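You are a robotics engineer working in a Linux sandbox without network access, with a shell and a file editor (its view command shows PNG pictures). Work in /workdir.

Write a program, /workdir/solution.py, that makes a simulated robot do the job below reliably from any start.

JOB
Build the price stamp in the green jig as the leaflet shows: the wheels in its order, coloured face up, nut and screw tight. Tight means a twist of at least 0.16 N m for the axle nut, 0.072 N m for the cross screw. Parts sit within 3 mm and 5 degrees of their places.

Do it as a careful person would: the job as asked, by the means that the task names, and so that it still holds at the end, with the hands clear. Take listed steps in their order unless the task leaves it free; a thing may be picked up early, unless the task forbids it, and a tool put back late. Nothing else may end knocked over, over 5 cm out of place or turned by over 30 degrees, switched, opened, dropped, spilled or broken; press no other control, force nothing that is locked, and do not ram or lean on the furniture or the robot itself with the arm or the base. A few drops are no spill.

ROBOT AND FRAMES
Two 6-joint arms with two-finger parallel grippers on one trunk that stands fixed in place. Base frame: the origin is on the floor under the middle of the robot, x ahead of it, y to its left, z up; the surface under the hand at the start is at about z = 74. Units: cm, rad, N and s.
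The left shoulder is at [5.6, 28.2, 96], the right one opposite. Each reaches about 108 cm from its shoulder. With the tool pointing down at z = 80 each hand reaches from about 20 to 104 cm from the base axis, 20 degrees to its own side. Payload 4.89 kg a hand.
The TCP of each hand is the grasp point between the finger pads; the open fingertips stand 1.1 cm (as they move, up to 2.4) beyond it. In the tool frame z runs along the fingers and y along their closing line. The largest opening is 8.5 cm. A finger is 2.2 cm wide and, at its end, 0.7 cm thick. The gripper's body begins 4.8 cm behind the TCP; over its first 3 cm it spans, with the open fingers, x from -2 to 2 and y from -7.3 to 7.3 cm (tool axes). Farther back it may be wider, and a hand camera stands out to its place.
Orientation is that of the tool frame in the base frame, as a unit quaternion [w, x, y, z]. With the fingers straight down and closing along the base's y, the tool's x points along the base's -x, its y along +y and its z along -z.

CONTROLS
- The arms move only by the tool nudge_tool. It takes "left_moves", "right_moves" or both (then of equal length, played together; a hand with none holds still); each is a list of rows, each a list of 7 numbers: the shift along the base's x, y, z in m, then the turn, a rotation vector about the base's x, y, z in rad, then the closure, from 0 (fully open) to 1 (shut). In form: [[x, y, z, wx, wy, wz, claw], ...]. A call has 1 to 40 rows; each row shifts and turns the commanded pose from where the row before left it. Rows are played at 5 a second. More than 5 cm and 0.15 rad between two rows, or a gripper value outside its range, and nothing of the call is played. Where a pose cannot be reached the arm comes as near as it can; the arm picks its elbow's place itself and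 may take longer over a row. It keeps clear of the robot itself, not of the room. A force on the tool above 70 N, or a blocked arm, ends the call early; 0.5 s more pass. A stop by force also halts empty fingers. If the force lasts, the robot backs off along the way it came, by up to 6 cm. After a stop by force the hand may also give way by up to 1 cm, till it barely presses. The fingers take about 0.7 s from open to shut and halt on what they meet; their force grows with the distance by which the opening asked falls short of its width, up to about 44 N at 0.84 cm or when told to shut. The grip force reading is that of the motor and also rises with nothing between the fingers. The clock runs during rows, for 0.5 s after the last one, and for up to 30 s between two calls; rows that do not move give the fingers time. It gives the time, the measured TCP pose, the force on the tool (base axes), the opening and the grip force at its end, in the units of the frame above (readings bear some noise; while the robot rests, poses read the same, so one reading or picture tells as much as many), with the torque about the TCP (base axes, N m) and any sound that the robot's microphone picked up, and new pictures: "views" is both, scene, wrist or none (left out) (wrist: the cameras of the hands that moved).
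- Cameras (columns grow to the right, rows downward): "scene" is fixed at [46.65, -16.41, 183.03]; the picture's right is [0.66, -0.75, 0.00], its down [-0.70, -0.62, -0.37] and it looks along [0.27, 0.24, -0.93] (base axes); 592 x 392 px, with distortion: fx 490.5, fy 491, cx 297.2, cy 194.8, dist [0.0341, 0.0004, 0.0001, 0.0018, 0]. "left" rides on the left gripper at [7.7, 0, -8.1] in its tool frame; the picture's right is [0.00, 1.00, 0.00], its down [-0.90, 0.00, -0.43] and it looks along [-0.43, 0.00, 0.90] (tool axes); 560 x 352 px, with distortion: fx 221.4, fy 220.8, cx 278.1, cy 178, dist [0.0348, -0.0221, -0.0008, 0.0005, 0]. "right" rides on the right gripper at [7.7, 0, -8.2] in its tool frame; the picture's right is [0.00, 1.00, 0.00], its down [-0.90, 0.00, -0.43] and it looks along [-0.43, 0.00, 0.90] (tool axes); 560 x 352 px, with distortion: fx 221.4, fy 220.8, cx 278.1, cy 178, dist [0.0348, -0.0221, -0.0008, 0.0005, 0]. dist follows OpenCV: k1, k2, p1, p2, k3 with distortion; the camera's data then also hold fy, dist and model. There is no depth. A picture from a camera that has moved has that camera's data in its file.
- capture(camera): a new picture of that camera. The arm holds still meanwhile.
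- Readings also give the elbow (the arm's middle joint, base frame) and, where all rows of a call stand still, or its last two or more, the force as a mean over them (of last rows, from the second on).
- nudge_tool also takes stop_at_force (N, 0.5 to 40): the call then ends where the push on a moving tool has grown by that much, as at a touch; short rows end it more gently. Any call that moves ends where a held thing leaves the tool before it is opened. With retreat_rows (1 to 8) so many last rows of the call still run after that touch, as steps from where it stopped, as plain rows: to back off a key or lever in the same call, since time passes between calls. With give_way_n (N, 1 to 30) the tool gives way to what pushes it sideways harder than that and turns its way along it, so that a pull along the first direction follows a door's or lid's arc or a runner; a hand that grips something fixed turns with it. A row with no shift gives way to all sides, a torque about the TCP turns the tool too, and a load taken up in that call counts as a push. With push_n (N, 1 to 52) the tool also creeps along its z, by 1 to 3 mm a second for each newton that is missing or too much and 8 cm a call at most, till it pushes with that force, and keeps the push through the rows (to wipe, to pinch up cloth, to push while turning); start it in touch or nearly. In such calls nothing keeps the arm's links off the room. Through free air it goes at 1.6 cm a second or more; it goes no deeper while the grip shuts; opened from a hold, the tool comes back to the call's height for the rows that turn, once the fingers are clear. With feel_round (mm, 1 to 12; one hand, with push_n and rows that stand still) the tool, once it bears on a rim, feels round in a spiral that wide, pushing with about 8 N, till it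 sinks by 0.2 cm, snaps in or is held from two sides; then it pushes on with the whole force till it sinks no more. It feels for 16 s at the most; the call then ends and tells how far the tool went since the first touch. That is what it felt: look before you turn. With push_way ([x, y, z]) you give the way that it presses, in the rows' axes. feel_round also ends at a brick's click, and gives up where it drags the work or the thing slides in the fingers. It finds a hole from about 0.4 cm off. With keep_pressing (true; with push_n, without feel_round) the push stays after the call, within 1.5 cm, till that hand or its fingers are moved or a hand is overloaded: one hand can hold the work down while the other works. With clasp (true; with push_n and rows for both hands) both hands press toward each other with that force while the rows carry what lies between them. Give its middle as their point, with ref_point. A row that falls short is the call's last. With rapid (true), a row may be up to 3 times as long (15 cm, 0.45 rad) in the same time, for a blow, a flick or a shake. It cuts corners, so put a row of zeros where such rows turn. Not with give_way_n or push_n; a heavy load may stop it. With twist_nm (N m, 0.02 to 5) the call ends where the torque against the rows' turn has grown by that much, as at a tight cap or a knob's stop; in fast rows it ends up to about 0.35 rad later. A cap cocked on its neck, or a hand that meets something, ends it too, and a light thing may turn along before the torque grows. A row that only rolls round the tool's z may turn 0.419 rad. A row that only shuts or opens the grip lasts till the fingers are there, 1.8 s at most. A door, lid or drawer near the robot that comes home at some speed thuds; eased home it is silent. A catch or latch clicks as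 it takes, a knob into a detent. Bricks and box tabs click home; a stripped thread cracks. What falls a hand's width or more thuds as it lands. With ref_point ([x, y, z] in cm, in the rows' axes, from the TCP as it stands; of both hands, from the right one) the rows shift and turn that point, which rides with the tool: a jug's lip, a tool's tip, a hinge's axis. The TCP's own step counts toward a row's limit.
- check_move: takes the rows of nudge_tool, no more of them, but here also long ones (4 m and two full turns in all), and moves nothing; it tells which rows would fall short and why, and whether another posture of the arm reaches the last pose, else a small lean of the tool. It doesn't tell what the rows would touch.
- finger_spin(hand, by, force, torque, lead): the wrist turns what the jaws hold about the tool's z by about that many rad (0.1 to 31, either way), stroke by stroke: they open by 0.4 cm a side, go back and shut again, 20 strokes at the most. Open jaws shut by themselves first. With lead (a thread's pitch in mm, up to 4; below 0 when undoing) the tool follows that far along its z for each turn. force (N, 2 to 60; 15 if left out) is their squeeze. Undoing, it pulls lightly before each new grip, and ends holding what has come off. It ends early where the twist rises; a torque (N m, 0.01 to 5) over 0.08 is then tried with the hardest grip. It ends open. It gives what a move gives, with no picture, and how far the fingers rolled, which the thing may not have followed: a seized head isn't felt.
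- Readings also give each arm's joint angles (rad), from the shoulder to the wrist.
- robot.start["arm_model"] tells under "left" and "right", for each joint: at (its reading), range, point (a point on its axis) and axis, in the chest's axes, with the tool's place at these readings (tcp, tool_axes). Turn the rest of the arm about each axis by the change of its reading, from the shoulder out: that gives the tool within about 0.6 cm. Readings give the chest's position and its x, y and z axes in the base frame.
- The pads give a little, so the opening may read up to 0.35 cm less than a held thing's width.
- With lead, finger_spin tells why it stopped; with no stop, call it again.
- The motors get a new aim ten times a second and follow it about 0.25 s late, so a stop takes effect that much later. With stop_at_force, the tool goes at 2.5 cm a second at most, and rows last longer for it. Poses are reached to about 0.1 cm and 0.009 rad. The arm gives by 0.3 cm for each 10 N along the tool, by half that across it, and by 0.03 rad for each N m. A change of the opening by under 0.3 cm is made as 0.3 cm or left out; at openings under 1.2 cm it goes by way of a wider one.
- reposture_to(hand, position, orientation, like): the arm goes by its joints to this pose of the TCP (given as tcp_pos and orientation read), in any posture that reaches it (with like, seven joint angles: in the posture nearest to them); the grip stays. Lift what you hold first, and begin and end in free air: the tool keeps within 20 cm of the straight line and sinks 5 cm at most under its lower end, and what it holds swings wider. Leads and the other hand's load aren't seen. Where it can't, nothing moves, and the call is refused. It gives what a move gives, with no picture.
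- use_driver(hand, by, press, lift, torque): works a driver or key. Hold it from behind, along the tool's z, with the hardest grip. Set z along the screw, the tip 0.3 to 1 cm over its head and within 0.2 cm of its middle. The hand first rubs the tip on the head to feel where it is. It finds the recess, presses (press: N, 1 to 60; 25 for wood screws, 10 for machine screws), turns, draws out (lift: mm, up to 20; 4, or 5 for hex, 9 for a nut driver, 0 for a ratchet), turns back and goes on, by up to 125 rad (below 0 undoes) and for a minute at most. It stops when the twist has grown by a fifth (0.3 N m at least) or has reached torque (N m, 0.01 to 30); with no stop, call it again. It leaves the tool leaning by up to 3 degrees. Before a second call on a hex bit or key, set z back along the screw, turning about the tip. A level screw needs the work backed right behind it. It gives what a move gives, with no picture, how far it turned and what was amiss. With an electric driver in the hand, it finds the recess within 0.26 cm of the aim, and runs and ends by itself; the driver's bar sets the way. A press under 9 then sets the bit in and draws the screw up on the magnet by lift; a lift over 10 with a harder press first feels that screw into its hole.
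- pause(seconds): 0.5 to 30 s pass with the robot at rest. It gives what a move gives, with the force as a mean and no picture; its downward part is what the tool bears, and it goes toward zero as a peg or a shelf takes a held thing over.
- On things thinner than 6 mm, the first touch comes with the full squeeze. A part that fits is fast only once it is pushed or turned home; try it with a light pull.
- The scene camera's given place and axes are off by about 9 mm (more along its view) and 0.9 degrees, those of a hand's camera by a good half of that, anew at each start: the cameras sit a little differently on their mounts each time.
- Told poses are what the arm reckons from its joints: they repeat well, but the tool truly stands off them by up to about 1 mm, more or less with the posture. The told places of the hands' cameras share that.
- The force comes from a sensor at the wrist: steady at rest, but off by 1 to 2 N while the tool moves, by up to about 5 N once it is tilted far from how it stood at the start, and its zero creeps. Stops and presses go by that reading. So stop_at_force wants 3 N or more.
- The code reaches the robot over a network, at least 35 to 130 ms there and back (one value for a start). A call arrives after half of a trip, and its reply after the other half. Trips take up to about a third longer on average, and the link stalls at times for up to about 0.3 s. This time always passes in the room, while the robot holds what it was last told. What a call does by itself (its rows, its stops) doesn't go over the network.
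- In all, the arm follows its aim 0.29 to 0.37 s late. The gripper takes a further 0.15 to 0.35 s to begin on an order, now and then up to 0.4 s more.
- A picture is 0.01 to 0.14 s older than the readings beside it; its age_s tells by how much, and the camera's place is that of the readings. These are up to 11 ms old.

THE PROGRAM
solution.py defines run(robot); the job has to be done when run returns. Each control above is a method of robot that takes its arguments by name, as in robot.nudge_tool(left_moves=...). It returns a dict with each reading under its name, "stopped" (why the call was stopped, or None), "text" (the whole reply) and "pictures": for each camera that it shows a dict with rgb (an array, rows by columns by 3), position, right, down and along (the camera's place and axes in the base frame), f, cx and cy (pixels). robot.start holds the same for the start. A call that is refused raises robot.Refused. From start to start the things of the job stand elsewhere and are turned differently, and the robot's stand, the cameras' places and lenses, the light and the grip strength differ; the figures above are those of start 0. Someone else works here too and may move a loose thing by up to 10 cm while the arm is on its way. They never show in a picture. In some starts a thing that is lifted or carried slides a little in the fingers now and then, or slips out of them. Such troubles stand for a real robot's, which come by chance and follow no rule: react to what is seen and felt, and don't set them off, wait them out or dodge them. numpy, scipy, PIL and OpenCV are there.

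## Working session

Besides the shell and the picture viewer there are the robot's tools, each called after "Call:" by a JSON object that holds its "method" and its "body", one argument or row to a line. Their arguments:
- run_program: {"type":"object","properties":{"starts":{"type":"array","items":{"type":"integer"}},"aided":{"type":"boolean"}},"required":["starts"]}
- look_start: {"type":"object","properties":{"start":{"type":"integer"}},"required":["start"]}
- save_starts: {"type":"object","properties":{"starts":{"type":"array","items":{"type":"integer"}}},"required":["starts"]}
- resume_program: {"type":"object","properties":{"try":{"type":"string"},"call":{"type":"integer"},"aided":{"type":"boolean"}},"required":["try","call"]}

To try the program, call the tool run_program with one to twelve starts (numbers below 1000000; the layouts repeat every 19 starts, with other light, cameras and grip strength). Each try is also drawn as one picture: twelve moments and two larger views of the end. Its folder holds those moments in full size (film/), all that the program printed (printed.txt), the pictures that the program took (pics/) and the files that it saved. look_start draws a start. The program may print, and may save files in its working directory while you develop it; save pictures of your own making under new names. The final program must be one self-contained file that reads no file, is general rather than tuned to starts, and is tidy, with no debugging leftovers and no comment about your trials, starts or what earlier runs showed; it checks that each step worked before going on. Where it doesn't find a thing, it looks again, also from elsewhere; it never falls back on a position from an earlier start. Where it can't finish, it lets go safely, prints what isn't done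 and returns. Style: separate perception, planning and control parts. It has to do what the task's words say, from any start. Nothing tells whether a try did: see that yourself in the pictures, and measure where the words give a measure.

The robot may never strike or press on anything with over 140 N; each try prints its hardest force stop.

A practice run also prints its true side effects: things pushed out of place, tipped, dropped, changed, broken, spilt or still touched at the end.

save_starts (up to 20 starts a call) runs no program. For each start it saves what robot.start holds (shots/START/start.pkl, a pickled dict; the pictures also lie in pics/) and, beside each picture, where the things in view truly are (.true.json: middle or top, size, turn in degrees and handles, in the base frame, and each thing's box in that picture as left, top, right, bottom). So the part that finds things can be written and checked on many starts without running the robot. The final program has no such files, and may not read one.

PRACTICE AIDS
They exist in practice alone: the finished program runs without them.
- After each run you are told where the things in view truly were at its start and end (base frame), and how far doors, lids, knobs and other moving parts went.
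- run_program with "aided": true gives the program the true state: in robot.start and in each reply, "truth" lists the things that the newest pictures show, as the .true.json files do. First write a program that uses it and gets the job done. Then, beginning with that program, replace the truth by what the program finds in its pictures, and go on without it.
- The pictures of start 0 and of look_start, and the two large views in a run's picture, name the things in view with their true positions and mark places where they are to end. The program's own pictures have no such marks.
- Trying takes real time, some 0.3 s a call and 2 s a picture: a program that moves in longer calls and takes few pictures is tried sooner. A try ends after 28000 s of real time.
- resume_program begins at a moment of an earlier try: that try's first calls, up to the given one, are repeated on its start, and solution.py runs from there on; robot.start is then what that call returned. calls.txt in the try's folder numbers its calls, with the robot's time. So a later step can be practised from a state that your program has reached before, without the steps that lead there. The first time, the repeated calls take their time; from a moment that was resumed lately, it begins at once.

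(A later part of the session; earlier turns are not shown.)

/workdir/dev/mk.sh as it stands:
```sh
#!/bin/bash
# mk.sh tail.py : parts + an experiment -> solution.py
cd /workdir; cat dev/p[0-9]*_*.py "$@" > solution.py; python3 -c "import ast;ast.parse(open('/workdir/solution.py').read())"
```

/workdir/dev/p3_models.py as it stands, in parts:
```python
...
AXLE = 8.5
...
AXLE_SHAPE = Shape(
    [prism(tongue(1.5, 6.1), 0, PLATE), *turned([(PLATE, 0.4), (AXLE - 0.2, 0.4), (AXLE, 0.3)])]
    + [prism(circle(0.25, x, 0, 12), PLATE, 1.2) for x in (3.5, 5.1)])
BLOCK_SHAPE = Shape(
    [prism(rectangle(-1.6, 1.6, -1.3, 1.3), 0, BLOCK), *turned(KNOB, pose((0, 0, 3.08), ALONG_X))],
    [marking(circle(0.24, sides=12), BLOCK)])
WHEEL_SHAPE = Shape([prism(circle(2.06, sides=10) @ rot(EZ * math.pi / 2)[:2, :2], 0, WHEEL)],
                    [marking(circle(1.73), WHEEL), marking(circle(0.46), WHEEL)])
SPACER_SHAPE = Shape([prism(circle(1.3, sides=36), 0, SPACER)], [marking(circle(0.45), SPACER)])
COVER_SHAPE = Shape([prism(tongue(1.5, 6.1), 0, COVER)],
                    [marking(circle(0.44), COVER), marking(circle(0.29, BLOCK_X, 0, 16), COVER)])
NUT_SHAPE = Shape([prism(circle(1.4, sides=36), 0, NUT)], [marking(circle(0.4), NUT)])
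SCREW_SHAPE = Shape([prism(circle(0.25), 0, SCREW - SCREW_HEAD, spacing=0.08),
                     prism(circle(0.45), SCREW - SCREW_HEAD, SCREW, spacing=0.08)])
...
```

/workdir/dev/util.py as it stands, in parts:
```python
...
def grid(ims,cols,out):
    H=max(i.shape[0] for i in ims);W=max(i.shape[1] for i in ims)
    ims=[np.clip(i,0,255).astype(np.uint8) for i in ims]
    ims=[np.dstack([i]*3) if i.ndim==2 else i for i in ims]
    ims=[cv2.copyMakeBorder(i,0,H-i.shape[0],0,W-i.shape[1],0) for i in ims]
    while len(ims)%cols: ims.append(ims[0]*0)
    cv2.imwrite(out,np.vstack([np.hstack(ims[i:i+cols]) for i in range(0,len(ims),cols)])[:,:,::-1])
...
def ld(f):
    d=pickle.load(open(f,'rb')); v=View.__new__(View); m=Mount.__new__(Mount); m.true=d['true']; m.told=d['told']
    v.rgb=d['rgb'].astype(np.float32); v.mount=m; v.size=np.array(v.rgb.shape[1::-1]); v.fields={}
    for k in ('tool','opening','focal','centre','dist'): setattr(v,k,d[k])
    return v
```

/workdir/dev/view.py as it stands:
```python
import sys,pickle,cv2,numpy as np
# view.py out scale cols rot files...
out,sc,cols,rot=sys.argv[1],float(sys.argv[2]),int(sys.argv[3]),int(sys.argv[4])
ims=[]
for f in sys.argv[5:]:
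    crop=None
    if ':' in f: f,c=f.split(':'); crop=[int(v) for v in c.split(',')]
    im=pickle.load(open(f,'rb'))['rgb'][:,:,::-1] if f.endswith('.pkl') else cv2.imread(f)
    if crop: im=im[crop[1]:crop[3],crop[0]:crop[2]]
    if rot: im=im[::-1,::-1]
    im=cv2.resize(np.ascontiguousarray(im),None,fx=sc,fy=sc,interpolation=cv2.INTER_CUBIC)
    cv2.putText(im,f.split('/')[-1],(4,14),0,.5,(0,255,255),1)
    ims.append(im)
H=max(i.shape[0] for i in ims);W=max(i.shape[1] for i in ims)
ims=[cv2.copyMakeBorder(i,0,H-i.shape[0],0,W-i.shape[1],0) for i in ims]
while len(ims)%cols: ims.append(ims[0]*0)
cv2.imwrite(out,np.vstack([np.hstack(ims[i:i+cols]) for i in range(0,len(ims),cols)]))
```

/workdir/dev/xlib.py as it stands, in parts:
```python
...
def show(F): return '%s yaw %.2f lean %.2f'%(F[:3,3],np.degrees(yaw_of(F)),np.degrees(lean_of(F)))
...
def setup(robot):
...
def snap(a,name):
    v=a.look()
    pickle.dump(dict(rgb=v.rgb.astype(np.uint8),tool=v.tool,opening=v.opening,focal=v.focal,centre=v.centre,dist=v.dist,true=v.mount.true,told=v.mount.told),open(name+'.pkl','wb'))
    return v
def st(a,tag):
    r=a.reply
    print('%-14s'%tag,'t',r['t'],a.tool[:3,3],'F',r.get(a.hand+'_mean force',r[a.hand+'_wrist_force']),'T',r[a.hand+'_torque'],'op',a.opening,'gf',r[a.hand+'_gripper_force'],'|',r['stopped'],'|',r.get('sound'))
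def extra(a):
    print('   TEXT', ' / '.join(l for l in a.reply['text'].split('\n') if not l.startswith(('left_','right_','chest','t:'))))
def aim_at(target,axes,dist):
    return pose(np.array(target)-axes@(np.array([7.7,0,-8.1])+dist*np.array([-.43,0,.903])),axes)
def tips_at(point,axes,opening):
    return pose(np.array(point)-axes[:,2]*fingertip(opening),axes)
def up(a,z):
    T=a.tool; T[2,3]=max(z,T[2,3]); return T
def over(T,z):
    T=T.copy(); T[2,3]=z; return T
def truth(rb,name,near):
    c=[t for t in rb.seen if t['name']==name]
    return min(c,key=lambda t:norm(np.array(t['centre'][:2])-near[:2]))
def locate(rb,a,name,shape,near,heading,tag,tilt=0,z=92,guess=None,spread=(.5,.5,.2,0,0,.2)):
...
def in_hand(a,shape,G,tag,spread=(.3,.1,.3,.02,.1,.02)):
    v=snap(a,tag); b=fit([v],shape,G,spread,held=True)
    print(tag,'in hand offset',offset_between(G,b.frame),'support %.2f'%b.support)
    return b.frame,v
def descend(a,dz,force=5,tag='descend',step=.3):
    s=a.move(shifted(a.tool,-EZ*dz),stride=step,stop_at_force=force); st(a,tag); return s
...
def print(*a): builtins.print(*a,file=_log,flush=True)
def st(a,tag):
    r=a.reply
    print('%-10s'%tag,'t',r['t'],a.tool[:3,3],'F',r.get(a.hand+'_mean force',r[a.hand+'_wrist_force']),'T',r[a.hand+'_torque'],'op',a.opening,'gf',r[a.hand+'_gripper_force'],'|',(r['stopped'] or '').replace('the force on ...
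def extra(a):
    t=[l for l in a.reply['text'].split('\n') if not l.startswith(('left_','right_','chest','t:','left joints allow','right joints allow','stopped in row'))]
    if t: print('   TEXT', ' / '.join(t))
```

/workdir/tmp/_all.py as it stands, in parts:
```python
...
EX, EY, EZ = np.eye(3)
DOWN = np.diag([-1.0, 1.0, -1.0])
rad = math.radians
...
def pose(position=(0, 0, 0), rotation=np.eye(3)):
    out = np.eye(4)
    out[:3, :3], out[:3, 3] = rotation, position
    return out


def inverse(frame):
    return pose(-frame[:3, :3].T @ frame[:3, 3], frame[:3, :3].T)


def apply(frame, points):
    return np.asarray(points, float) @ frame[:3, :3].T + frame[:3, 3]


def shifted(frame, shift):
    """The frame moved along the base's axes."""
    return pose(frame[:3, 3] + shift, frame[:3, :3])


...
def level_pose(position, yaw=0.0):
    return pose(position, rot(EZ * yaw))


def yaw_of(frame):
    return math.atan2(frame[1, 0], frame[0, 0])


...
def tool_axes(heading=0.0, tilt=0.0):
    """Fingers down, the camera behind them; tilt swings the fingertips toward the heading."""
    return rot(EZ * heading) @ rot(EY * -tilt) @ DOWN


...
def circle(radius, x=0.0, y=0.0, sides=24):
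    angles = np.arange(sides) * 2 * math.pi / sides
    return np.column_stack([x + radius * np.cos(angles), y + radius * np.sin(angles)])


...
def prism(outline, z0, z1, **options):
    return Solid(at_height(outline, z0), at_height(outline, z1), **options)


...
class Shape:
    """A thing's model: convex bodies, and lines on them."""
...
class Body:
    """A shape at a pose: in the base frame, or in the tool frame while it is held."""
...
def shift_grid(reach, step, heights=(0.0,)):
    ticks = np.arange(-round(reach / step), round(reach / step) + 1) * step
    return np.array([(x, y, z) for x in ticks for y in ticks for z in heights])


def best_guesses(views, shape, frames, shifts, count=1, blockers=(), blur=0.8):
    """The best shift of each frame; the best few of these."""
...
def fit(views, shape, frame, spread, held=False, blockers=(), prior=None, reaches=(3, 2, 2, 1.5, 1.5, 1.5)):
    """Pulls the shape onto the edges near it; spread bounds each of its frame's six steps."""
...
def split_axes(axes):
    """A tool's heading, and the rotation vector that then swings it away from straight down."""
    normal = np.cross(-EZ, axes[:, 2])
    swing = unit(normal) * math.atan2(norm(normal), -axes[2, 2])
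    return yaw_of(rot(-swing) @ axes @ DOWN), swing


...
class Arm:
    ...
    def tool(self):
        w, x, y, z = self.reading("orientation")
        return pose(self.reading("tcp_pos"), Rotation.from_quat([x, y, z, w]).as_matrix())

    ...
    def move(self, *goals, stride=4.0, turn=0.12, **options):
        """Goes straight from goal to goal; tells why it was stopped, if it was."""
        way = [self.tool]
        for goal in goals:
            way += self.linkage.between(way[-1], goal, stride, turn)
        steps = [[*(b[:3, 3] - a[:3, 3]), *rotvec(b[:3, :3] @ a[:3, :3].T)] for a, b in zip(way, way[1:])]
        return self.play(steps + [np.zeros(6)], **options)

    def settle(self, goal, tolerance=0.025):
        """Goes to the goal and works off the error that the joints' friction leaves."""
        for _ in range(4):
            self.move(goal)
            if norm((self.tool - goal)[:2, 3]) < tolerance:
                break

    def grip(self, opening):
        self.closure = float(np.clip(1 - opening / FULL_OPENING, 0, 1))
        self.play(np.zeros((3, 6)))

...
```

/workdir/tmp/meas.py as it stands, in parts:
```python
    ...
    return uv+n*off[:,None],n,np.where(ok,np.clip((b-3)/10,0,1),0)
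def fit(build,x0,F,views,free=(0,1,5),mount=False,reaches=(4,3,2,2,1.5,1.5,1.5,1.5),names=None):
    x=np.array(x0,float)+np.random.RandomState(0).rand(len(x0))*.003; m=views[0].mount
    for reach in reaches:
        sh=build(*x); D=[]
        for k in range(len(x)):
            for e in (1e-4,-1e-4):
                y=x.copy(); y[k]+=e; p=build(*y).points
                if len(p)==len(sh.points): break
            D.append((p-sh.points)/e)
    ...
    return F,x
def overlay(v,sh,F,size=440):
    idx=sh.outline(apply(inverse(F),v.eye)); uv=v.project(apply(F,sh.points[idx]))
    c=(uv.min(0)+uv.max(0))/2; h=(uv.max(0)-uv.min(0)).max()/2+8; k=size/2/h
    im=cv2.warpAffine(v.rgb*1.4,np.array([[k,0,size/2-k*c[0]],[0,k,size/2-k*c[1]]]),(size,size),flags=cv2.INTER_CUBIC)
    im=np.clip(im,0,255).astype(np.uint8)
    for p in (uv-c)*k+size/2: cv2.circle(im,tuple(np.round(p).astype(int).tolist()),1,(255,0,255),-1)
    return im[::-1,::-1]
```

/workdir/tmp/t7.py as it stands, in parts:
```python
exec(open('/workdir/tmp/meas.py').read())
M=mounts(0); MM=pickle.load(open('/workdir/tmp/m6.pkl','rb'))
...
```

View /workdir/tmp/a.png

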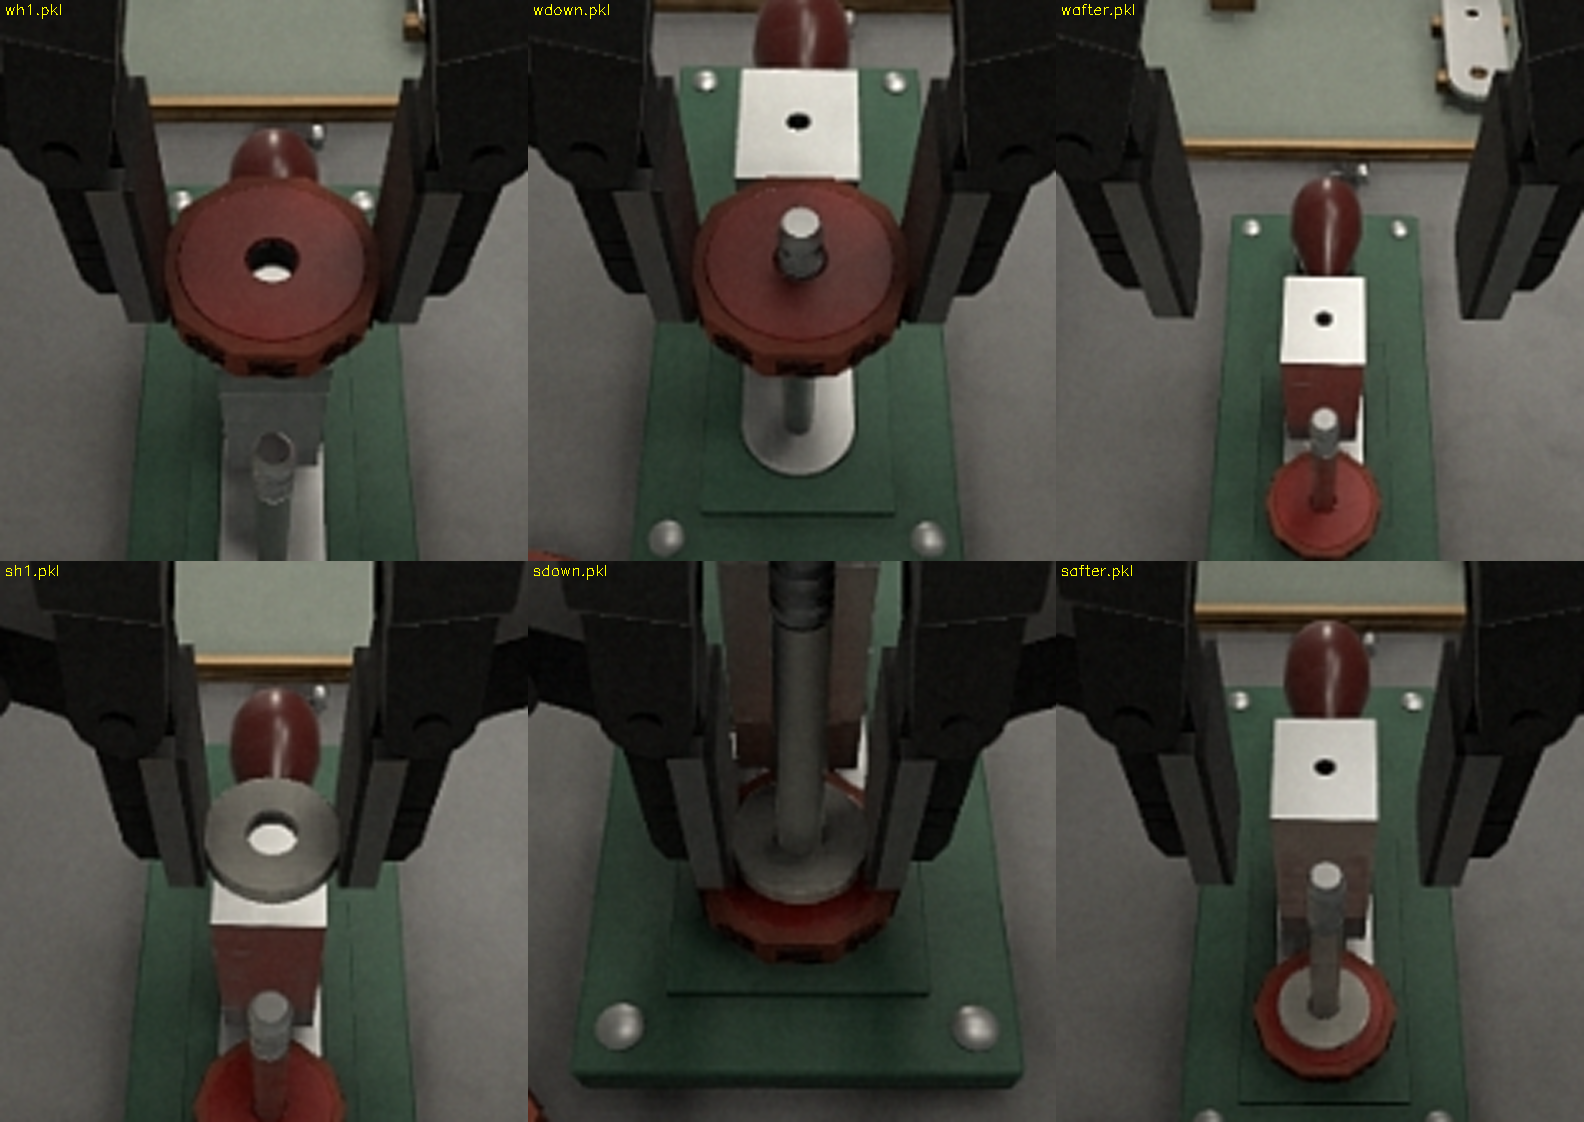

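```bash
cd /workdir; cat >> dev/xlib.py <<'EOF'
PL=level_pose((79.79,8.49,74.95),rad(-90))
HEX=[(0,0),(0,1),(0,-1),(.87,.5),(-.87,-.5),(-.87,.5),(.87,-.5),(0,2),(0,-2),(.87,1.5),(-.87,-1.5),(-.87,1.5),(.87,-1.5),(1.7,0),(-1.7,0)]
def peck(a,T,depth,pitch,lift=.3):
    "T: tool pose where the part's bottom is level with the rim"
    for k,o in enumerate(HEX):
        H=shifted(T,(o[0]*pitch,o[1]*pitch,lift))
        if k: a.move(over(a.tool,H[2,3]))
        a.settle(H)
        s=descend(a,lift+depth,force=4,step=.1,tag='peck%d'%k); print('     off',(a.tool-T)[:3,3])
        if not s or a.tool[2,3]<T[2,3]-depth*.7: return True
EOF
cat > tmp/e3.py <<'EOF'
def stack(L,shape,G,z,tag):
    P=PL
    A=tool_axes(rad(-90))
    def at(p): return pose(np.array(p)-A@G[:3,3],A)
    top=P[2,3]+AXLE
    L.move(up(L,90),over(at(P[:3,3]),90)); L.settle(at((79.78,8.46-3,top+.6)))
    G,v=in_hand(L,shape,G,tag+'h1',spread=(.2,.1,.01,.005,.01,.02))
    b=fit([v],AXLE_SHAPE,P,(.3,.3,.01,0,0,.01),blockers=[Body(shape,v.tool@G),Body(BLOCK_SHAPE,P@pose((4.3,0,.4))),Body(Shape([prism(circle(2.1),.4,z-P[2,3])]),P)]); print('plate',show(b.frame),b.support)
    c=b.frame[:3,3].copy(); c[2]=top
    peck(L,at(c),.8,.13)
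    s=descend(L,(L.tool@G)[2,3]-z+.5,force=5,step=.4); print('    at',(L.tool@G)[:3,3]-c,'above seat',(L.tool@G)[2,3]-z); extra(L)
    L.grip(L.opening+.9); extra(L)
    L.move(shifted(L.tool,EZ*(87-L.tool[2,3])),stride=2); snap(L,tag+'after')
def run(robot):
    rb,L,R=setup(robot)
    z=76.65
    for k,(w,s) in enumerate([((64.8,10.4,74),27.6),((86.4,13.9,74),33.4),((75.6,25.6,74.5),39.2),((77.1,38.5,74.5),None)]):
        F=locate(rb,L,'type wheel',WHEEL_SHAPE,w,rad(-10),f'w{k}',z=90,guess=lambda t:level_pose(t['centre'][:2]+[t['foot_top_z'][0]],rad(t['yaw']+18)),spread=(.5,.5,.01,0,0,.2))
        L.grip(5.2)
        h=(yaw_of(F)+rad(18)+rad(18))%rad(36)-rad(18)
        T=tips_at(apply(F,(0,0,.15)),tool_axes(h),3.9)
        L.move(over(T,88)); L.settle(shifted(T,EZ*2)); L.move(T,stride=.3,stop_at_force=5); st(L,'at grasp')
        L.grip(0); st(L,'gripped'); G=inverse(L.tool)@F
        L.move(shifted(L.tool,EZ*4))
        stack(L,WHEEL_SHAPE,G,z,f'w{k}'); z+=.9
        if s is None: break
        F=locate(rb,L,'spacer',SPACER_SHAPE,(86.4,s,75.5),rad(0),f's{k}',z=90,guess=lambda t:level_pose(t['centre'][:2]+[75.3],0),spread=(.5,.5,.01,0,0,0))
        L.grip(3.6)
        T=tips_at(apply(F,(0,0,.02)),tool_axes(rad(-45)),2.6)
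        L.move(over(T,84)); L.settle(shifted(T,EZ*2)); L.move(T,stride=.3,stop_at_force=5); st(L,'at grasp')
        L.grip(0); st(L,'gripped'); G=inverse(L.tool)@F
        L.move(shifted(L.tool,EZ*4),stride=1)
        stack(L,SPACER_SHAPE,G,z,f's{k}'); z+=.4
    L.move(up(L,95),pose((55,35,98),DOWN))
    F=locate(rb,R,'cover plate',COVER_SHAPE,(72.3,-16,75.5),rad(0),'c',z=90,guess=lambda t:level_pose(t['centre'][:2]+[75.3],rad(t['yaw']))@pose((-2.3,0,0)),spread=(.5,.5,.01,0,0,.1))
    R.grip(4.2)
    T=F@tips_at((2.3,0,-.1),tool_axes(math.pi),3)
    R.move(over(T,86)); R.settle(shifted(T,EZ*2)); R.move(T,stride=.3,stop_at_force=5); st(R,'at grasp')
    R.grip(0); st(R,'gripped'); G=inverse(R.tool)@F
    R.move(shifted(R.tool,EZ*4),stride=1)
    goal=PL@pose((0,0,AXLE))
    R.move(up(R,90),over(goal@inverse(G),90)); R.settle(shifted(goal,(-3.5,0,.8))@inverse(G))
    G,v=in_hand(R,COVER_SHAPE,G,'ch1',spread=(.2,.1,.01,.005,.01,.02))
    b=fit([v],BLOCK_SHAPE,PL@pose((4.3,0,.4)),(.3,.3,.01,0,0,.02),blockers=[Body(COVER_SHAPE,v.tool@G)]); print('block',show(b.frame),b.support)
    goal=b.frame@pose((-4.3,0,AXLE-.4))
    peck(R,goal@inverse(G),.8,.13)
    descend(R,2,step=.2); print('cover',show(R.tool@G)); snap(R,'cdown')
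    R.grip(4); R.move(shifted(R.tool,EZ*5)); snap(R,'cafter')
    R.move(up(R,95),pose((60,-42,100),DOWN))
EOF
dev/mk.sh dev/xlib.py tmp/e3.py
```

```text
(no output)
```

Call:
{"method": "resume_program", "body": {
  "try": "007_start0",
  "call": 138,
  "aided": true
}}

```text
start 0: the program ran to its end; ended at 556 s after 213 calls; force stops 0; side effects: none; picture: runs/008_start0/film.png
truly, at the start (base frame, cm): axle plate middle [66.3, 1.4, 78.2], turned 71.0 degrees; handle block middle [78.2, -40.8, 76.5], turned 143.0 degrees; cover plate middle [72.3, -16.0, 75.5], turned -90.0 degrees; type wheel middle [54.4, 20.3, 74.4], turned -22.0 degrees; spacer middle [86.4, 39.2, 75.5], turned -90.0 degrees; type wheel middle [86.4, 13.9, 74.4], turned -33.0 degrees; spacer middle [86.4, 33.4, 75.5], turned -90.0 degrees; type wheel middle [64.8, 10.4, 74.4], turned -62.0 degrees; spacer middle [86.4, 27.6, 75.5], turned -90.0 degrees; type wheel middle [75.6, 25.6, 74.9], turned 166.0 degrees; spacer middle [86.4, 21.8, 75.5], turned -90.0 degrees; type wheel middle [77.1, 38.5, 74.9], turned -127.0 degrees; axle nut middle [98.8, -22.4, 74.7], turned 62.0 degrees; cross screw middle [78.6, -8.4, 74.3], turned -65.0 degrees; stubby screwdriver middle [72.3, -27.5, 76.1], turned -90.0 degrees; frame tray middle [78.8, -22.5, 75.1], turned -90.0 degrees
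truly, at the end (base frame, cm): axle plate middle [79.8, 6.2, 79.2], turned -90.0 degrees; handle block middle [79.8, 1.0, 78.5], turned -91.0 degrees; cover plate middle [79.9, 6.2, 81.8], turned -91.0 degrees; type wheel middle [79.8, 8.4, 75.8], turned -90.0 degrees; type wheel middle [79.8, 8.5, 78.0], turned -124.0 degrees; type wheel middle [79.8, 8.4, 76.7], turned -159.0 degrees; type wheel middle [79.8, 8.4, 79.3], turned 57.0 degrees; spacer middle [86.4, 21.8, 75.5], turned -90.0 degrees; type wheel middle [79.9, 8.5, 80.6], turned 131.0 degrees; axle nut middle [98.8, -22.4, 74.7], turned 62.0 degrees; cross screw middle [78.6, -8.4, 74.3], turned -65.0 degrees; letter s block middle [72.0, -52.9, 75.7], turned -94.0 degrees; stubby screwdriver middle [72.3, -27.5, 76.1], turned -90.0 degrees; letter y block middle [72.0, -58.3, 75.7], turned -90.0 degrees; letter t block middle [78.8, -52.9, 75.7], turned -86.0 degrees; type wheel tray middle [78.8, 30.5, 74.8], turned -90.0 degrees
```

```bash
cd /workdir; grep -v "^{'name\|^at grasp" $(ls -d runs/* | tail -1)/log.txt | cut -c1-170
```

```text
w0 [64.793 10.362 73.999] yaw -46.68 lean 0.00 support 0.90
gripped    t 237.6 [64.76 10.35 76.41] F [0.12, -0.69, 0.03] T [0.1, 0.03, 0.01] op 3.95 gf 43.4 | 
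w0h1 in hand offset [ 0.013 -0.005  0.     0.001  0.006 -0.006] support 0.65
plate [79.821  8.525 74.95 ] yaw -90.15 lean 0.00 0.8186963796615601
peck0      t 252.5 [79.81  8.54 85.09] F [0.1, -0.6, 0.0] T [0.1, 0.0, 0.02] op 3.95 gf 43.3 | 
     off [-0.012 -0.018 -0.771]
descend    t 257.0 [79.84  8.52 78.7 ] F [-0.1, -0.3, 2.9] T [0.06, 0.04, 0.01] op 3.95 gf 43.1 | 
    at [ 0.021 -0.028 -7.161] above seat -0.36100778117985044
s0 [86.375 27.587 75.299] yaw -0.00 lean 0.00 support 0.89
gripped    t 279.8 [86.38 27.56 77.71] F [0.18, -0.76, 0.2] T [0.12, 0.05, 0.01] op 2.51 gf 43.2 | 
s0h1 in hand offset [ 0.016 -0.056 -0.001  0.001  0.006  0.   ] support 0.90
plate [79.819  8.518 74.95 ] yaw -89.99 lean 0.00 0.8112642168998718
peck0      t 294.9 [79.82  8.54 85.06] F [0.0, -0.8, 0.1] T [0.12, -0.01, 0.01] op 2.51 gf 43.2 | 
     off [-0.023 -0.005 -0.802]
descend    t 298.6 [79.85  8.52 79.58] F [-0.3, -0.4, 3.0] T [0.1, 0.01, 0.01] op 2.51 gf 43.6 | 
    at [ 0.025 -0.029 -6.282] above seat -0.3821076816742419
w1 [86.375 13.881 73.997] yaw -17.29 lean 0.00 support 0.85
gripped    t 319.8 [86.43 13.88 76.48] F [0.07, -0.54, 2.46] T [0.12, -0.02, 0.01] op 3.95 gf 43.7 | 
w1h1 in hand offset [ 0.029 -0.015 -0.     0.002  0.003 -0.01 ] support 0.71
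plate [79.811  8.502 74.951] yaw -89.86 lean 0.00 0.9014952778816223
peck0      t 334.5 [79.91  8.47 85.87] F [-0.8, -0.6, -0.7] T [0.13, -0.07, 0.01] op 3.95 gf 44.1 | stopped in row 7 (left hand): TOUCH
     off [ 0.093 -0.004 -0.063]
peck1      t 343.4 [79.86  8.5  85.22] F [0.4, -0.7, 0.1] T [0.11, 0.05, 0.02] op 3.95 gf 43.7 | 
     off [ 0.043  0.026 -0.713]
descend    t 347.1 [79.81  8.51 80.08] F [0.2, -0.8, 1.0] T [0.13, -0.01, 0.02] op 3.95 gf 44.2 | stopped in row 15 (left hand): TOUCH
    at [-0.014  0.036 -5.853] above seat -0.35298705174959366
s1 [86.359 33.384 75.299] yaw 0.00 lean 0.00 support 0.88
gripped    t 366.2 [86.35 33.37 77.75] F [0.31, -0.47, 0.21] T [0.09, 0.06, 0.03] op 2.51 gf 44.0 | 
s1h1 in hand offset [ 0.026 -0.072 -0.001  0.001  0.005  0.   ] support 0.87
plate [79.852  8.463 74.95 ] yaw -89.99 lean 0.00 0.9362044930458069
peck0      t 380.2 [79.85  8.5  85.07] F [-0.6, -0.6, -0.1] T [0.1, -0.08, 0.02] op 2.51 gf 43.5 | 
     off [-0.026 -0.022 -0.832]
descend    t 383.3 [79.86  8.5  80.93] F [0.3, -0.7, 2.2] T [0.14, 0.0, 0.03] op 2.51 gf 44.3 | 
    at [-0.006 -0.032 -4.972] above seat -0.3718749903233203
w2 [75.576 25.579 74.498] yaw 178.30 lean 0.00 support 0.95
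gripped    t 401.9 [75.6  25.56 76.92] F [0.06, -0.24, 0.42] T [0.01, 0.04, 0.02] op 3.99 gf 43.8 | 
w2h1 in hand offset [-0.014  0.024 -0.002  0.002 -0.006 -0.   ] support 0.69
plate [79.835  8.482 74.95 ] yaw -90.12 lean 0.00 0.8470087051391602
peck0      t 420.5 [79.77  8.46 85.01] F [-0.2, -0.5, 0.4] T [0.11, -0.05, 0.02] op 3.99 gf 43.0 | 
     off [-0.067 -0.015 -0.865]
descend    t 422.1 [79.78  8.47 84.02] F [-0.2, -1.1, 0.6] T [0.18, -0.02, 0.02] op 3.99 gf 43.0 | stopped in row 5 (left hand): TOUCH
    at [-0.06  -0.002 -1.855] above seat 2.3454976402634458
s2 [86.364 39.193 75.301] yaw -0.00 lean 0.00 support 0.90
gripped    t 440.4 [86.41 39.19 77.66] F [-0.31, -0.77, -0.27] T [0.1, -0.05, 0.02] op 2.51 gf 43.6 | 
s2h1 in hand offset [ 0.039 -0.038 -0.001  0.001  0.006  0.   ] support 0.90
plate [79.812  8.469 74.951] yaw -90.00 lean 0.00 0.9814814925193787
peck0      t 458.1 [79.83  8.5  84.99] F [-0.2, -0.6, 0.0] T [0.09, -0.05, 0.03] op 2.51 gf 43.6 | 
     off [-0.007  0.024 -0.82 ]
descend    t 460.6 [79.87  8.48 82.15] F [0.0, -0.6, 1.8] T [0.06, -0.04, 0.03] op 2.51 gf 43.9 | 
    at [ 0.033  0.01  -3.66 ] above seat -0.3602580076975528
w3 [77.072 38.49  74.498] yaw -115.23 lean 0.00 support 0.91
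gripped    t 482.2 [77.02 38.47 76.91] F [-0.19, -0.56, 0.21] T [0.08, -0.01, 0.02] op 4.03 gf 42.9 | 
w3h1 in hand offset [ 0.021  0.018 -0.003 -0.002 -0.008 -0.001] support 0.65
plate [79.851  8.489 74.95 ] yaw -90.00 lean 0.00 0.843325674533844
peck0      t 500.8 [79.87  8.6  85.18] F [-0.1, -0.4, -0.5] T [0.05, -0.01, 0.02] op 4.03 gf 43.2 | 
     off [ 0.012  0.063 -0.686]
descend    t 503.2 [79.88  8.59 82.59] F [0.2, -0.6, 0.4] T [0.1, 0.03, 0.03] op 4.03 gf 43.0 | stopped in row 8 (left hand): TOUCH
    at [ 0.008  0.047 -3.275] above seat -0.37541453567740746
c [ 72.22  -13.733  75.284] yaw -90.18 lean 0.00 support 0.82
gripped    t 529.4 [ 72.23 -15.99  77.59] F [0.17, -0.35, 0.91] T [0.05, 0.01, 0.01] op 3.0 gf 44.5 | 
ch1 in hand offset [ 0.039  0.031 -0.01   0.001 -0.003 -0.004] support 0.92
block [79.845  4.112 75.341] yaw -90.95 lean 0.00 0.8316237330436707
peck0      t 546.6 [79.83  6.23 84.94] F [0.0, 0.3, 0.8] T [-0.04, 0.0, -0.01] op 3.0 gf 43.7 | 
     off [-0.047  0.044 -0.809]
descend    t 549.0 [79.85  6.21 83.87] F [0.0, 0.3, 1.4] T [-0.02, 0.02, -0.01] op 3.0 gf 44.2 | stopped in row 9 (right hand): TOUCH
cover [79.89   8.435 81.561] yaw -90.91 lean 0.06
```

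```bash
cd /workdir; tail -1 runs/007_start0/calls.txt; python3 - <<'EOF'
s=open('/workdir/tmp/e3.py').read()
s=s.replace("def run(robot):\n    rb,L,R=setup(robot)\n","def first(rb,L,R):\n")
s+='''
def nut(rb,L,R):
    print('NUT')
    F=locate(rb,R,'axle nut',NUT_SHAPE,(98.8,-22.4,74.7),rad(5),'n',z=86,tilt=rad(18),guess=lambda t:level_pose(t['centre'][:2]+[74],0),spread=(.5,.5,.01,0,0,0))
    R.grip(4)
    T=tips_at(apply(F,(0,0,.5)),tool_axes(rad(5),rad(18)),2.8)
    R.move(shifted(T,EZ*5)); R.settle(shifted(T,EZ*2)); R.move(T,stride=.3,stop_at_force=5); st(R,'at grasp')
    R.grip(0); st(R,'gripped'); G=inverse(R.tool)@F
    R.move(shifted(R.tool,(-3,0,12)))
    snap(R,'nh0')
    S=level_pose((64,-1,74),0)@inverse(G)
    R.move(over(S,89),shifted(S,EZ*1)); descend(R,2,step=.2); R.grip(4); R.move(shifted(R.tool,EZ*8)); R.move(up(R,95),pose((60,-42,100),DOWN))
    F=locate(rb,L,'axle nut',NUT_SHAPE,(64,-1,74.7),rad(-10),'nn',z=88,guess=lambda t:level_pose(t['centre'][:2]+[74],0),spread=(.5,.5,.01,0,0,0))
    L.grip(4)
    T=tips_at(apply(F,(0,0,.3)),tool_axes(rad(-10)),2.8)
    L.move(shifted(T,EZ*5)); L.settle(shifted(T,EZ*2)); L.move(T,stride=.3,stop_at_force=5); st(L,'at grasp')
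    L.grip(0); st(L,'gripped'); G=inverse(L.tool)@F
    A=tool_axes(rad(0))
    def at(p): return pose(np.array(p)-A@G[:3,3],A)
    top=PL[2,3]+AXLE
    L.move(up(L,90),over(at(PL[:3,3]),90)); L.settle(at((79.8+3,8.5,top+.6)))
    G,v=in_hand(L,NUT_SHAPE,G,'nh1',spread=(.2,.1,.01,.005,.01,0))
    b=fit([v],AXLE_SHAPE,PL,(.3,.3,.01,0,0,.0),blockers=[Body(NUT_SHAPE,v.tool@G),Body(COVER_SHAPE,PL@pose((0,0,6.6))),Body(BLOCK_SHAPE,PL@pose((4.3,0,.4))),Body(Shape([prism(circle(2.1),.4,6.6)]),PL)]); print('plate',show(b.frame),b.support)
    c=b.frame[:3,3].copy(); c[2]=top
    L.settle(at(c+(0,0,.3))); descend(L,2,force=4,step=.1); print('   at',(L.tool@G)[:3,3]-c); snap(L,'ndown')
    print('MARK nut on axle')
    for k in range(3):
        L.reply=rb.finger_spin(hand='left',by=3.0,force=20,torque=.2,lead=1.25); st(L,'spin'); extra(L); print('   at',(L.tool@G)[:3,3]-c, 'yaw',np.degrees(split_axes(L.tool[:3,:3])[0])); snap(L,f'nspin{k}'); print(truth(rb,'axle nut',c))
def run(robot):
    rb,L,R=setup(robot)
    first(rb,L,R); nut(rb,L,R)
'''
open('/workdir/tmp/e4.py','w').write(s)
EOF
dev/mk.sh dev/xlib.py tmp/e4.py
```

```text
196 318.9 s nudge_tool
```

Call:
{"method": "resume_program", "body": {
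  "try": "007_start0",
  "call": 196,
  "aided": true
}}

```text
start 0: the program ran to its end; ended at 762 s after 264 calls; force stops 0; side effects: none; picture: runs/009_start0/film.png
truly, at the start (base frame, cm): axle plate middle [66.3, 1.4, 78.2], turned 71.0 degrees; handle block middle [78.2, -40.8, 76.5], turned 143.0 degrees; cover plate middle [72.3, -16.0, 75.5], turned -90.0 degrees; type wheel middle [54.4, 20.3, 74.4], turned -22.0 degrees; spacer middle [86.4, 39.2, 75.5], turned -90.0 degrees; type wheel middle [86.4, 13.9, 74.4], turned -33.0 degrees; spacer middle [86.4, 33.4, 75.5], turned -90.0 degrees; type wheel middle [64.8, 10.4, 74.4], turned -62.0 degrees; spacer middle [86.4, 27.6, 75.5], turned -90.0 degrees; type wheel middle [75.6, 25.6, 74.9], turned 166.0 degrees; spacer middle [86.4, 21.8, 75.5], turned -90.0 degrees; type wheel middle [77.1, 38.5, 74.9], turned -127.0 degrees; axle nut middle [98.8, -22.4, 74.7], turned 62.0 degrees; cross screw middle [78.6, -8.4, 74.3], turned -65.0 degrees; stubby screwdriver middle [72.3, -27.5, 76.1], turned -90.0 degrees; frame tray middle [78.8, -22.5, 75.1], turned -90.0 degrees
truly, at the end (base frame, cm): axle plate middle [79.8, 6.2, 79.2], turned -91.0 degrees; handle block middle [79.7, 1.0, 78.5], turned -91.0 degrees; cover plate middle [79.8, 6.3, 81.8], turned -91.0 degrees; type wheel middle [79.8, 8.5, 75.8], turned -91.0 degrees; type wheel middle [79.9, 8.5, 78.4], turned -119.0 degrees; type wheel middle [79.8, 8.5, 77.1], turned -160.0 degrees; type wheel middle [79.8, 8.6, 79.7], turned 51.0 degrees; type wheel middle [79.8, 8.5, 81.0], turned 128.0 degrees; axle nut middle [79.8, 8.5, 83.3], turned -81.0 degrees; cross screw middle [78.6, -8.4, 74.3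], turned -65.0 degrees; price stamp leaflet middle [102.5, 10.3, 87.3], turned -88.0 degrees; type wheel tray middle [78.8, 30.5, 74.8], turned -90.0 degrees; letter s block middle [72.0, -52.9, 75.7], turned -94.0 degrees; stubby screwdriver middle [72.3, -27.5, 76.1], turned -90.0 degrees; letter y block middle [72.0, -58.3, 75.7], turned -90.0 degrees; letter t block middle [78.8, -52.9, 75.7], turned -86.0 degrees
```

```bash
cd /workdir; D=$(ls -d runs/* | tail -1); grep "above seat\|^peck[1-9]\|^cover\|^block" $D/log.txt | cut -c1-150; sed -n '/^NUT/,$p' $D/log.txt | cut -c1-420; tail -9 $D/calls.txt
```

```text
    at [ 0.041  0.003 -1.846] above seat 4.953755051035344
    at [ 0.053 -0.049 -1.863] above seat 4.03660319792381
    at [ 0.017 -0.023 -1.872] above seat 3.6275937600010764
    at [ 0.066  0.015 -4.582] above seat 0.01787842848575849
    at [-0.017 -0.015 -1.939] above seat 2.2612654166356805
    at [ 0.006  0.003 -3.31 ] above seat -0.009785255519176417
peck1      t 599.1 [79.83  8.63 85.08] F [-0.1, -0.7, -0.3] T [0.08, -0.01, 0.03] op 3.95 gf 43.9 | 
    at [ 0.027  0.132 -1.865] above seat 1.03502391497355
block [79.804  4.101 75.339] yaw -90.75 lean 0.00 0.8692718744277954
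cover [79.874  8.391 81.588] yaw -90.89 lean 0.28
NUT
{'name': 'axle nut', 'centre': [98.8, -22.4, 74.7], 'size': [2.8, 2.8, 1.4], 'yaw': 62.0, 'tilt': 0, 'foot_top_z': [74.0, 75.4]}
n [ 98.639 -22.432  73.992] yaw 0.00 lean 0.00 support 0.66
at grasp   t 665.2 [ 97.94 -22.49  76.75] F [-0.5, -0.1, 0.0] T [-0.03, -0.06, -0.02] op 3.99 gf 0.1 | 
gripped    t 667.4 [ 97.94 -22.49  76.75] F [-0.63, -0.01, 0.07] T [-0.02, -0.05, -0.02] op 2.81 gf 43.8 | 
descend    t 675.0 [63.33 -0.97 76.75] F [0.1, -0.5, 0.6] T [0.06, -0.05, 0.0] op 2.81 gf 43.9 | stopped in row 8 (right hand): TOUCH
{'name': 'axle nut', 'centre': [64.2, -0.9, 74.7], 'size': [2.8, 2.8, 1.4], 'yaw': 62.0, 'tilt': 0, 'foot_top_z': [74.0, 75.4]}
nn [64.235 -0.92  73.998] yaw 0.00 lean 0.00 support 0.70
at grasp   t 694.8 [64.3  -0.93 76.63] F [-0.3, -0.2, 0.1] T [0.02, -0.04, 0.02] op 4.03 gf 0.1 | 
gripped    t 696.5 [64.29 -0.92 76.63] F [-0.31, -0.17, 0.13] T [0.06, -0.05, 0.01] op 2.74 gf 44.3 | 
nh1 in hand offset [-0.017 -0.024  0.     0.002 -0.002 -0.   ] support 0.45
plate [79.838  8.508 74.948] yaw -90.00 lean 0.00 0.897030770778656
descend    t 708.4 [79.88  8.54 85.4 ] F [-1.2, -1.2, -0.3] T [0.2, -0.06, 0.03] op 2.74 gf 43.7 | stopped in row 12 (left hand): TOUCH
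   at [-0.018 -0.024 -0.682]
MARK nut on axle
spin       t 726.3 [79.9   8.51 85.31] F [-0.51, -0.77, -0.69] T [0.12, -0.04, 0.01] op 4.1 gf 0.0 | 
   TEXT fingers rolled: 3.002 / strokes: 3
   at [-0.001  0.001 -0.772] yaw -52.31050750377064
{'name': 'axle nut', 'centre': [79.8, 8.5, 83.4], 'size': [2.8, 2.8, 1.4], 'yaw': -99.0, 'tilt': 0, 'foot_top_z': [82.7, 84.1]}
spin       t 744.5 [79.91  8.55 85.27] F [-0.89, -1.18, -0.32] T [0.1, -0.11, 0.01] op 4.1 gf 0.1 | 
   TEXT fingers rolled: 3.002 / strokes: 3
   at [ 0.016  0.074 -0.812] yaw -103.8078292625022
{'name': 'axle nut', 'centre': [79.8, 8.5, 83.3], 'size': [2.8, 2.8, 1.4], 'yaw': 90.0, 'tilt': 0, 'foot_top_z': [82.6, 84.0]}
spin       t 762.0 [79.82  8.57 85.19] F [-0.54, -1.06, 0.01] T [0.16, -0.09, 0.02] op 4.1 gf 0.0 | 
   TEXT fingers rolled: 3.002 / strokes: 2
   at [-0.022  0.111 -0.893] yaw -155.62631956909829
{'name': 'axle nut', 'centre': [79.8, 8.5, 83.3], 'size': [2.8, 2.8, 1.4], 'yaw': -81.0, 'tilt': 0, 'foot_top_z': [82.6, 84.0]}
452 705.4 s nudge_tool
453 708.4 s nudge_tool
454 708.5 s capture
455 726.3 s finger_spin
456 726.4 s capture
457 744.5 s finger_spin
458 744.6 s capture
459 762.0 s finger_spin
460 762.1 s capture
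```

```bash
cd /workdir; cat > tmp/e5.py <<'EOF'
def run(robot):
    rb,L,R=setup(robot)
    c=np.array((79.8,8.5,83.4))
    for k in range(4):
        L.reply=rb.finger_spin(hand='left',by=20.0,force=20,torque=.22,lead=1.25); st(L,'spin'); extra(L); print('yaw',np.degrees(split_axes(L.tool[:3,:3])[0])); snap(L,f'nspin{k}'); print(truth(rb,'axle nut',c),truth(rb,'cover plate',c)['yaw'])
        print({k:v for k,v in L.reply.items() if not k.startswith(('left_','right_','text','truth','chest'))})
        if L.reply['stopped']: break
    L.move(shifted(L.tool,EZ*6)); snap(L,'ndone')
    L.move(up(L,95),pose((55,35,98),DOWN))
    R.move(pose((70,-12,92),DOWN))
    k=0
    for h,t in ((0,0),(50,0),(-50,0),(100,0),(20,20),(-100,0)):
        A=tool_axes(rad(h),rad(t)); T=aim_at((78.6,-8.4,74.3) if k==0 else p,A,22 if k==0 else 17.5); 
        R.move(T); snap(R,f'sc{k}'); k+=1; tr=truth(rb,'cross screw',c); print(tr); p=tr['centre']
EOF
dev/mk.sh dev/xlib.py tmp/e5.py
```

```text
(no output)
```

Call:
{"method": "resume_program", "body": {
  "try": "009_start0",
  "call": 460,
  "aided": true
}}

```text
start 0: the program ran to its end; ended at 930 s after 21 calls; force stops 0; side effects: none; picture: runs/010_start0/film.png
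truly, at the start (base frame, cm): axle plate middle [66.3, 1.4, 78.2], turned 71.0 degrees; handle block middle [78.2, -40.8, 76.5], turned 143.0 degrees; cover plate middle [72.3, -16.0, 75.5], turned -90.0 degrees; type wheel middle [54.4, 20.3, 74.4], turned -22.0 degrees; spacer middle [86.4, 39.2, 75.5], turned -90.0 degrees; type wheel middle [86.4, 13.9, 74.4], turned -33.0 degrees; spacer middle [86.4, 33.4, 75.5], turned -90.0 degrees; type wheel middle [64.8, 10.4, 74.4], turned -62.0 degrees; spacer middle [86.4, 27.6, 75.5], turned -90.0 degrees; type wheel middle [75.6, 25.6, 74.9], turned 166.0 degrees; spacer middle [86.4, 21.8, 75.5], turned -90.0 degrees; type wheel middle [77.1, 38.5, 74.9], turned -127.0 degrees; axle nut middle [98.8, -22.4, 74.7], turned 62.0 degrees; cross screw middle [78.6, -8.4, 74.3], turned -65.0 degrees; stubby screwdriver middle [72.3, -27.5, 76.1], turned -90.0 degrees; frame tray middle [78.8, -22.5, 75.1], turned -90.0 degrees
truly, at the end (base frame, cm): axle plate middle [79.8, 6.2, 79.2], turned -89.0 degrees; handle block middle [79.9, 1.0, 78.5], turned -89.0 degrees; cover plate middle [79.8, 6.2, 81.8], turned -89.0 degrees; type wheel middle [79.8, 8.5, 75.8], turned -89.0 degrees; type wheel middle [79.8, 8.5, 78.4], turned -118.0 degrees; type wheel middle [79.8, 8.5, 77.1], turned -159.0 degrees; type wheel middle [79.8, 8.5, 79.7], turned 53.0 degrees; type wheel middle [79.8, 8.4, 81.0], turned 129.0 degrees; axle nut middle [79.8, 8.5, 82.7], turned 76.0 degrees; cross screw middle [78.6, -8.4, 74.3], turned -65.0 degrees; frame tray middle [78.8, -22.5, 75.1], turned -90.0 degrees; stubby screwdriver middle [72.3, -27.5, 76.1], turned -90.0 degrees; price stamp leaflet middle [102.5, 10.3, 87.3],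 turned -88.0 degrees; type wheel tray middle [78.8, 30.5, 74.8], turned -90.0 degrees; letter k block middle [85.6, -51.0, 75.7], turned -94.0 degrees; letter t block middle [78.8, -52.9, 75.7], turned -86.0 degrees
```

```bash
cd /workdir; D=$(ls -d runs/* | tail -1); cat $D/log.txt | cut -c1-420; tail -24 $D/calls.txt | tr '\n' ';'
```

```text
spin       t 828.4 [79.91  8.53 85.  ] F [-0.24, -0.72, 0.11] T [0.12, -0.05, 0.02] op 4.1 gf 0.1 | 
   TEXT fingers rolled: 15.882 / strokes: 6
yaw -164.93949330402387
{'name': 'axle nut', 'centre': [79.8, 8.5, 83.0], 'size': [2.8, 2.8, 1.4], 'yaw': 90.0, 'tilt': 0, 'foot_top_z': [82.3, 83.7]} -91.0
{'stopped': None, 't': 828.4, 'fingers rolled': 15.882, 'strokes': 6, 'pictures': {}}
spin       t 899.6 [79.86  8.51 84.8 ] F [-0.69, -1.1, 0.11] T [0.16, -0.09, 0.0] op 4.1 gf 0.0 | the twist at the wrist rose to the torque asked for
   TEXT fingers rolled: 12.584 / strokes: 7 / stopped: the twist at the wrist rose to the torque asked for
yaw 1.8333085127705748
{'name': 'axle nut', 'centre': [79.8, 8.5, 82.7], 'size': [2.8, 2.8, 1.4], 'yaw': 76.0, 'tilt': 0, 'foot_top_z': [82.0, 83.4]} -89.0
{'stopped': 'the twist at the wrist rose to the torque asked for', 't': 899.6, 'fingers rolled': 12.584, 'strokes': 7, 'pictures': {}}
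{'name': 'cross screw', 'centre': [78.6, -8.4, 74.3], 'size': [0.9, 0.9, 1.8], 'yaw': -65.0, 'tilt': 80, 'foot_top_z': [73.6, 75.1]}
{'name': 'cross screw', 'centre': [78.6, -8.4, 74.3], 'size': [0.9, 0.9, 1.8], 'yaw': -65.0, 'tilt': 80, 'foot_top_z': [73.6, 75.1]}
{'name': 'cross screw', 'centre': [78.6, -8.4, 74.3], 'size': [0.9, 0.9, 1.8], 'yaw': -65.0, 'tilt': 80, 'foot_top_z': [73.6, 75.1]}
{'name': 'cross screw', 'centre': [78.6, -8.4, 74.3], 'size': [0.9, 0.9, 1.8], 'yaw': -65.0, 'tilt': 80, 'foot_top_z': [73.6, 75.1]}
{'name': 'cross screw', 'centre': [78.6, -8.4, 74.3], 'size': [0.9, 0.9, 1.8], 'yaw': -65.0, 'tilt': 80, 'foot_top_z': [73.6, 75.1]}
{'name': 'cross screw', 'centre': [78.6, -8.4, 74.3], 'size': [0.9, 0.9, 1.8], 'yaw': -65.0, 'tilt': 80, 'foot_top_z': [73.6, 75.1]}
458 744.6 s capture;459 762.0 s finger_spin;460 762.1 s capture;461 762.2 s capture;462 828.4 s finger_spin;463 828.5 s capture;464 899.6 s finger_spin;465 899.7 s capture;466 901.1 s nudge_tool;467 901.1 s capture;468 904.5 s nudge_tool;469 907.3 s nudge_tool;470 908.8 s nudge_tool;471 908.9 s capture;472 911.5 s nudge_tool;473 911.6 s capture;474 915.5 s nudge_tool;475 915.6 s capture;476 921.0 s nudge_tool;477 921.1 s capture;478 925.0 s nudge_tool;479 925.1 s capture;480 930.3 s nudge_tool;481 930.4 s capture;
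```

```bash
cd /workdir; cat > tmp/t11.py <<'EOF'
exec(open('/workdir/tmp/meas.py').read().replace('def fit(','def mfit(').replace('def overlay(','def moverlay('))
vs=[ld(f'runs/010_start0/sc{k}.pkl') for k in range(6)]
def lying(p,yaw,lean): return level_pose(p,yaw)@pose(rotation=rot(EY*lean))@pose((0,0,-.9))
Fs=[lying((78.6,-8.4,74.35),rad(a),rad(80)) for a in range(0,360,10)]
F=best_guesses(vs,SCREW_SHAPE,Fs,shift_grid(.3,.05))[0]; print(show(F), F[:3,2])
def build(rs,rh,L,h): return Shape([prism(circle(rs),1.8-L,1.8-h,spacing=.08),prism(circle(rh),1.8-h,1.8,spacing=.08)])
F,x=mfit(build,(.25,.45,1.8,.4),F,vs,free=(0,1,2,3,4),reaches=(2,2,1.5,1.5,1.5,1.5))
ims=[overlay(v,[Body(build(*x),F)],size=300,half=20) for v in vs]+[overlay(v,[Body(Shape([prism(circle(.01),0,.02)]),F@pose((0,0,.9)))],size=300,half=20) for v in vs]
grid(ims,6,'tmp/a.png')
EOF
python3 tmp/t11.py;  c=200,130,360,300; python3 dev/view.py tmp/b.png 3 4 1 runs/009_start0/{nh1,ndown,cafter}.pkl:$c runs/010_start0/ndone.pkl:$c
```

```text
[79.473 -8.554 74.194] yaw 170.00 lean 80.00 [-0.97   0.171  0.174]
pose [79.581 -8.444 74.099] yaw 169.93 lean 79.03 rms 0.323 {'rs': 0.174, 'rh': 0.416, 'L': 1.661, 'h': 0.326}
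```

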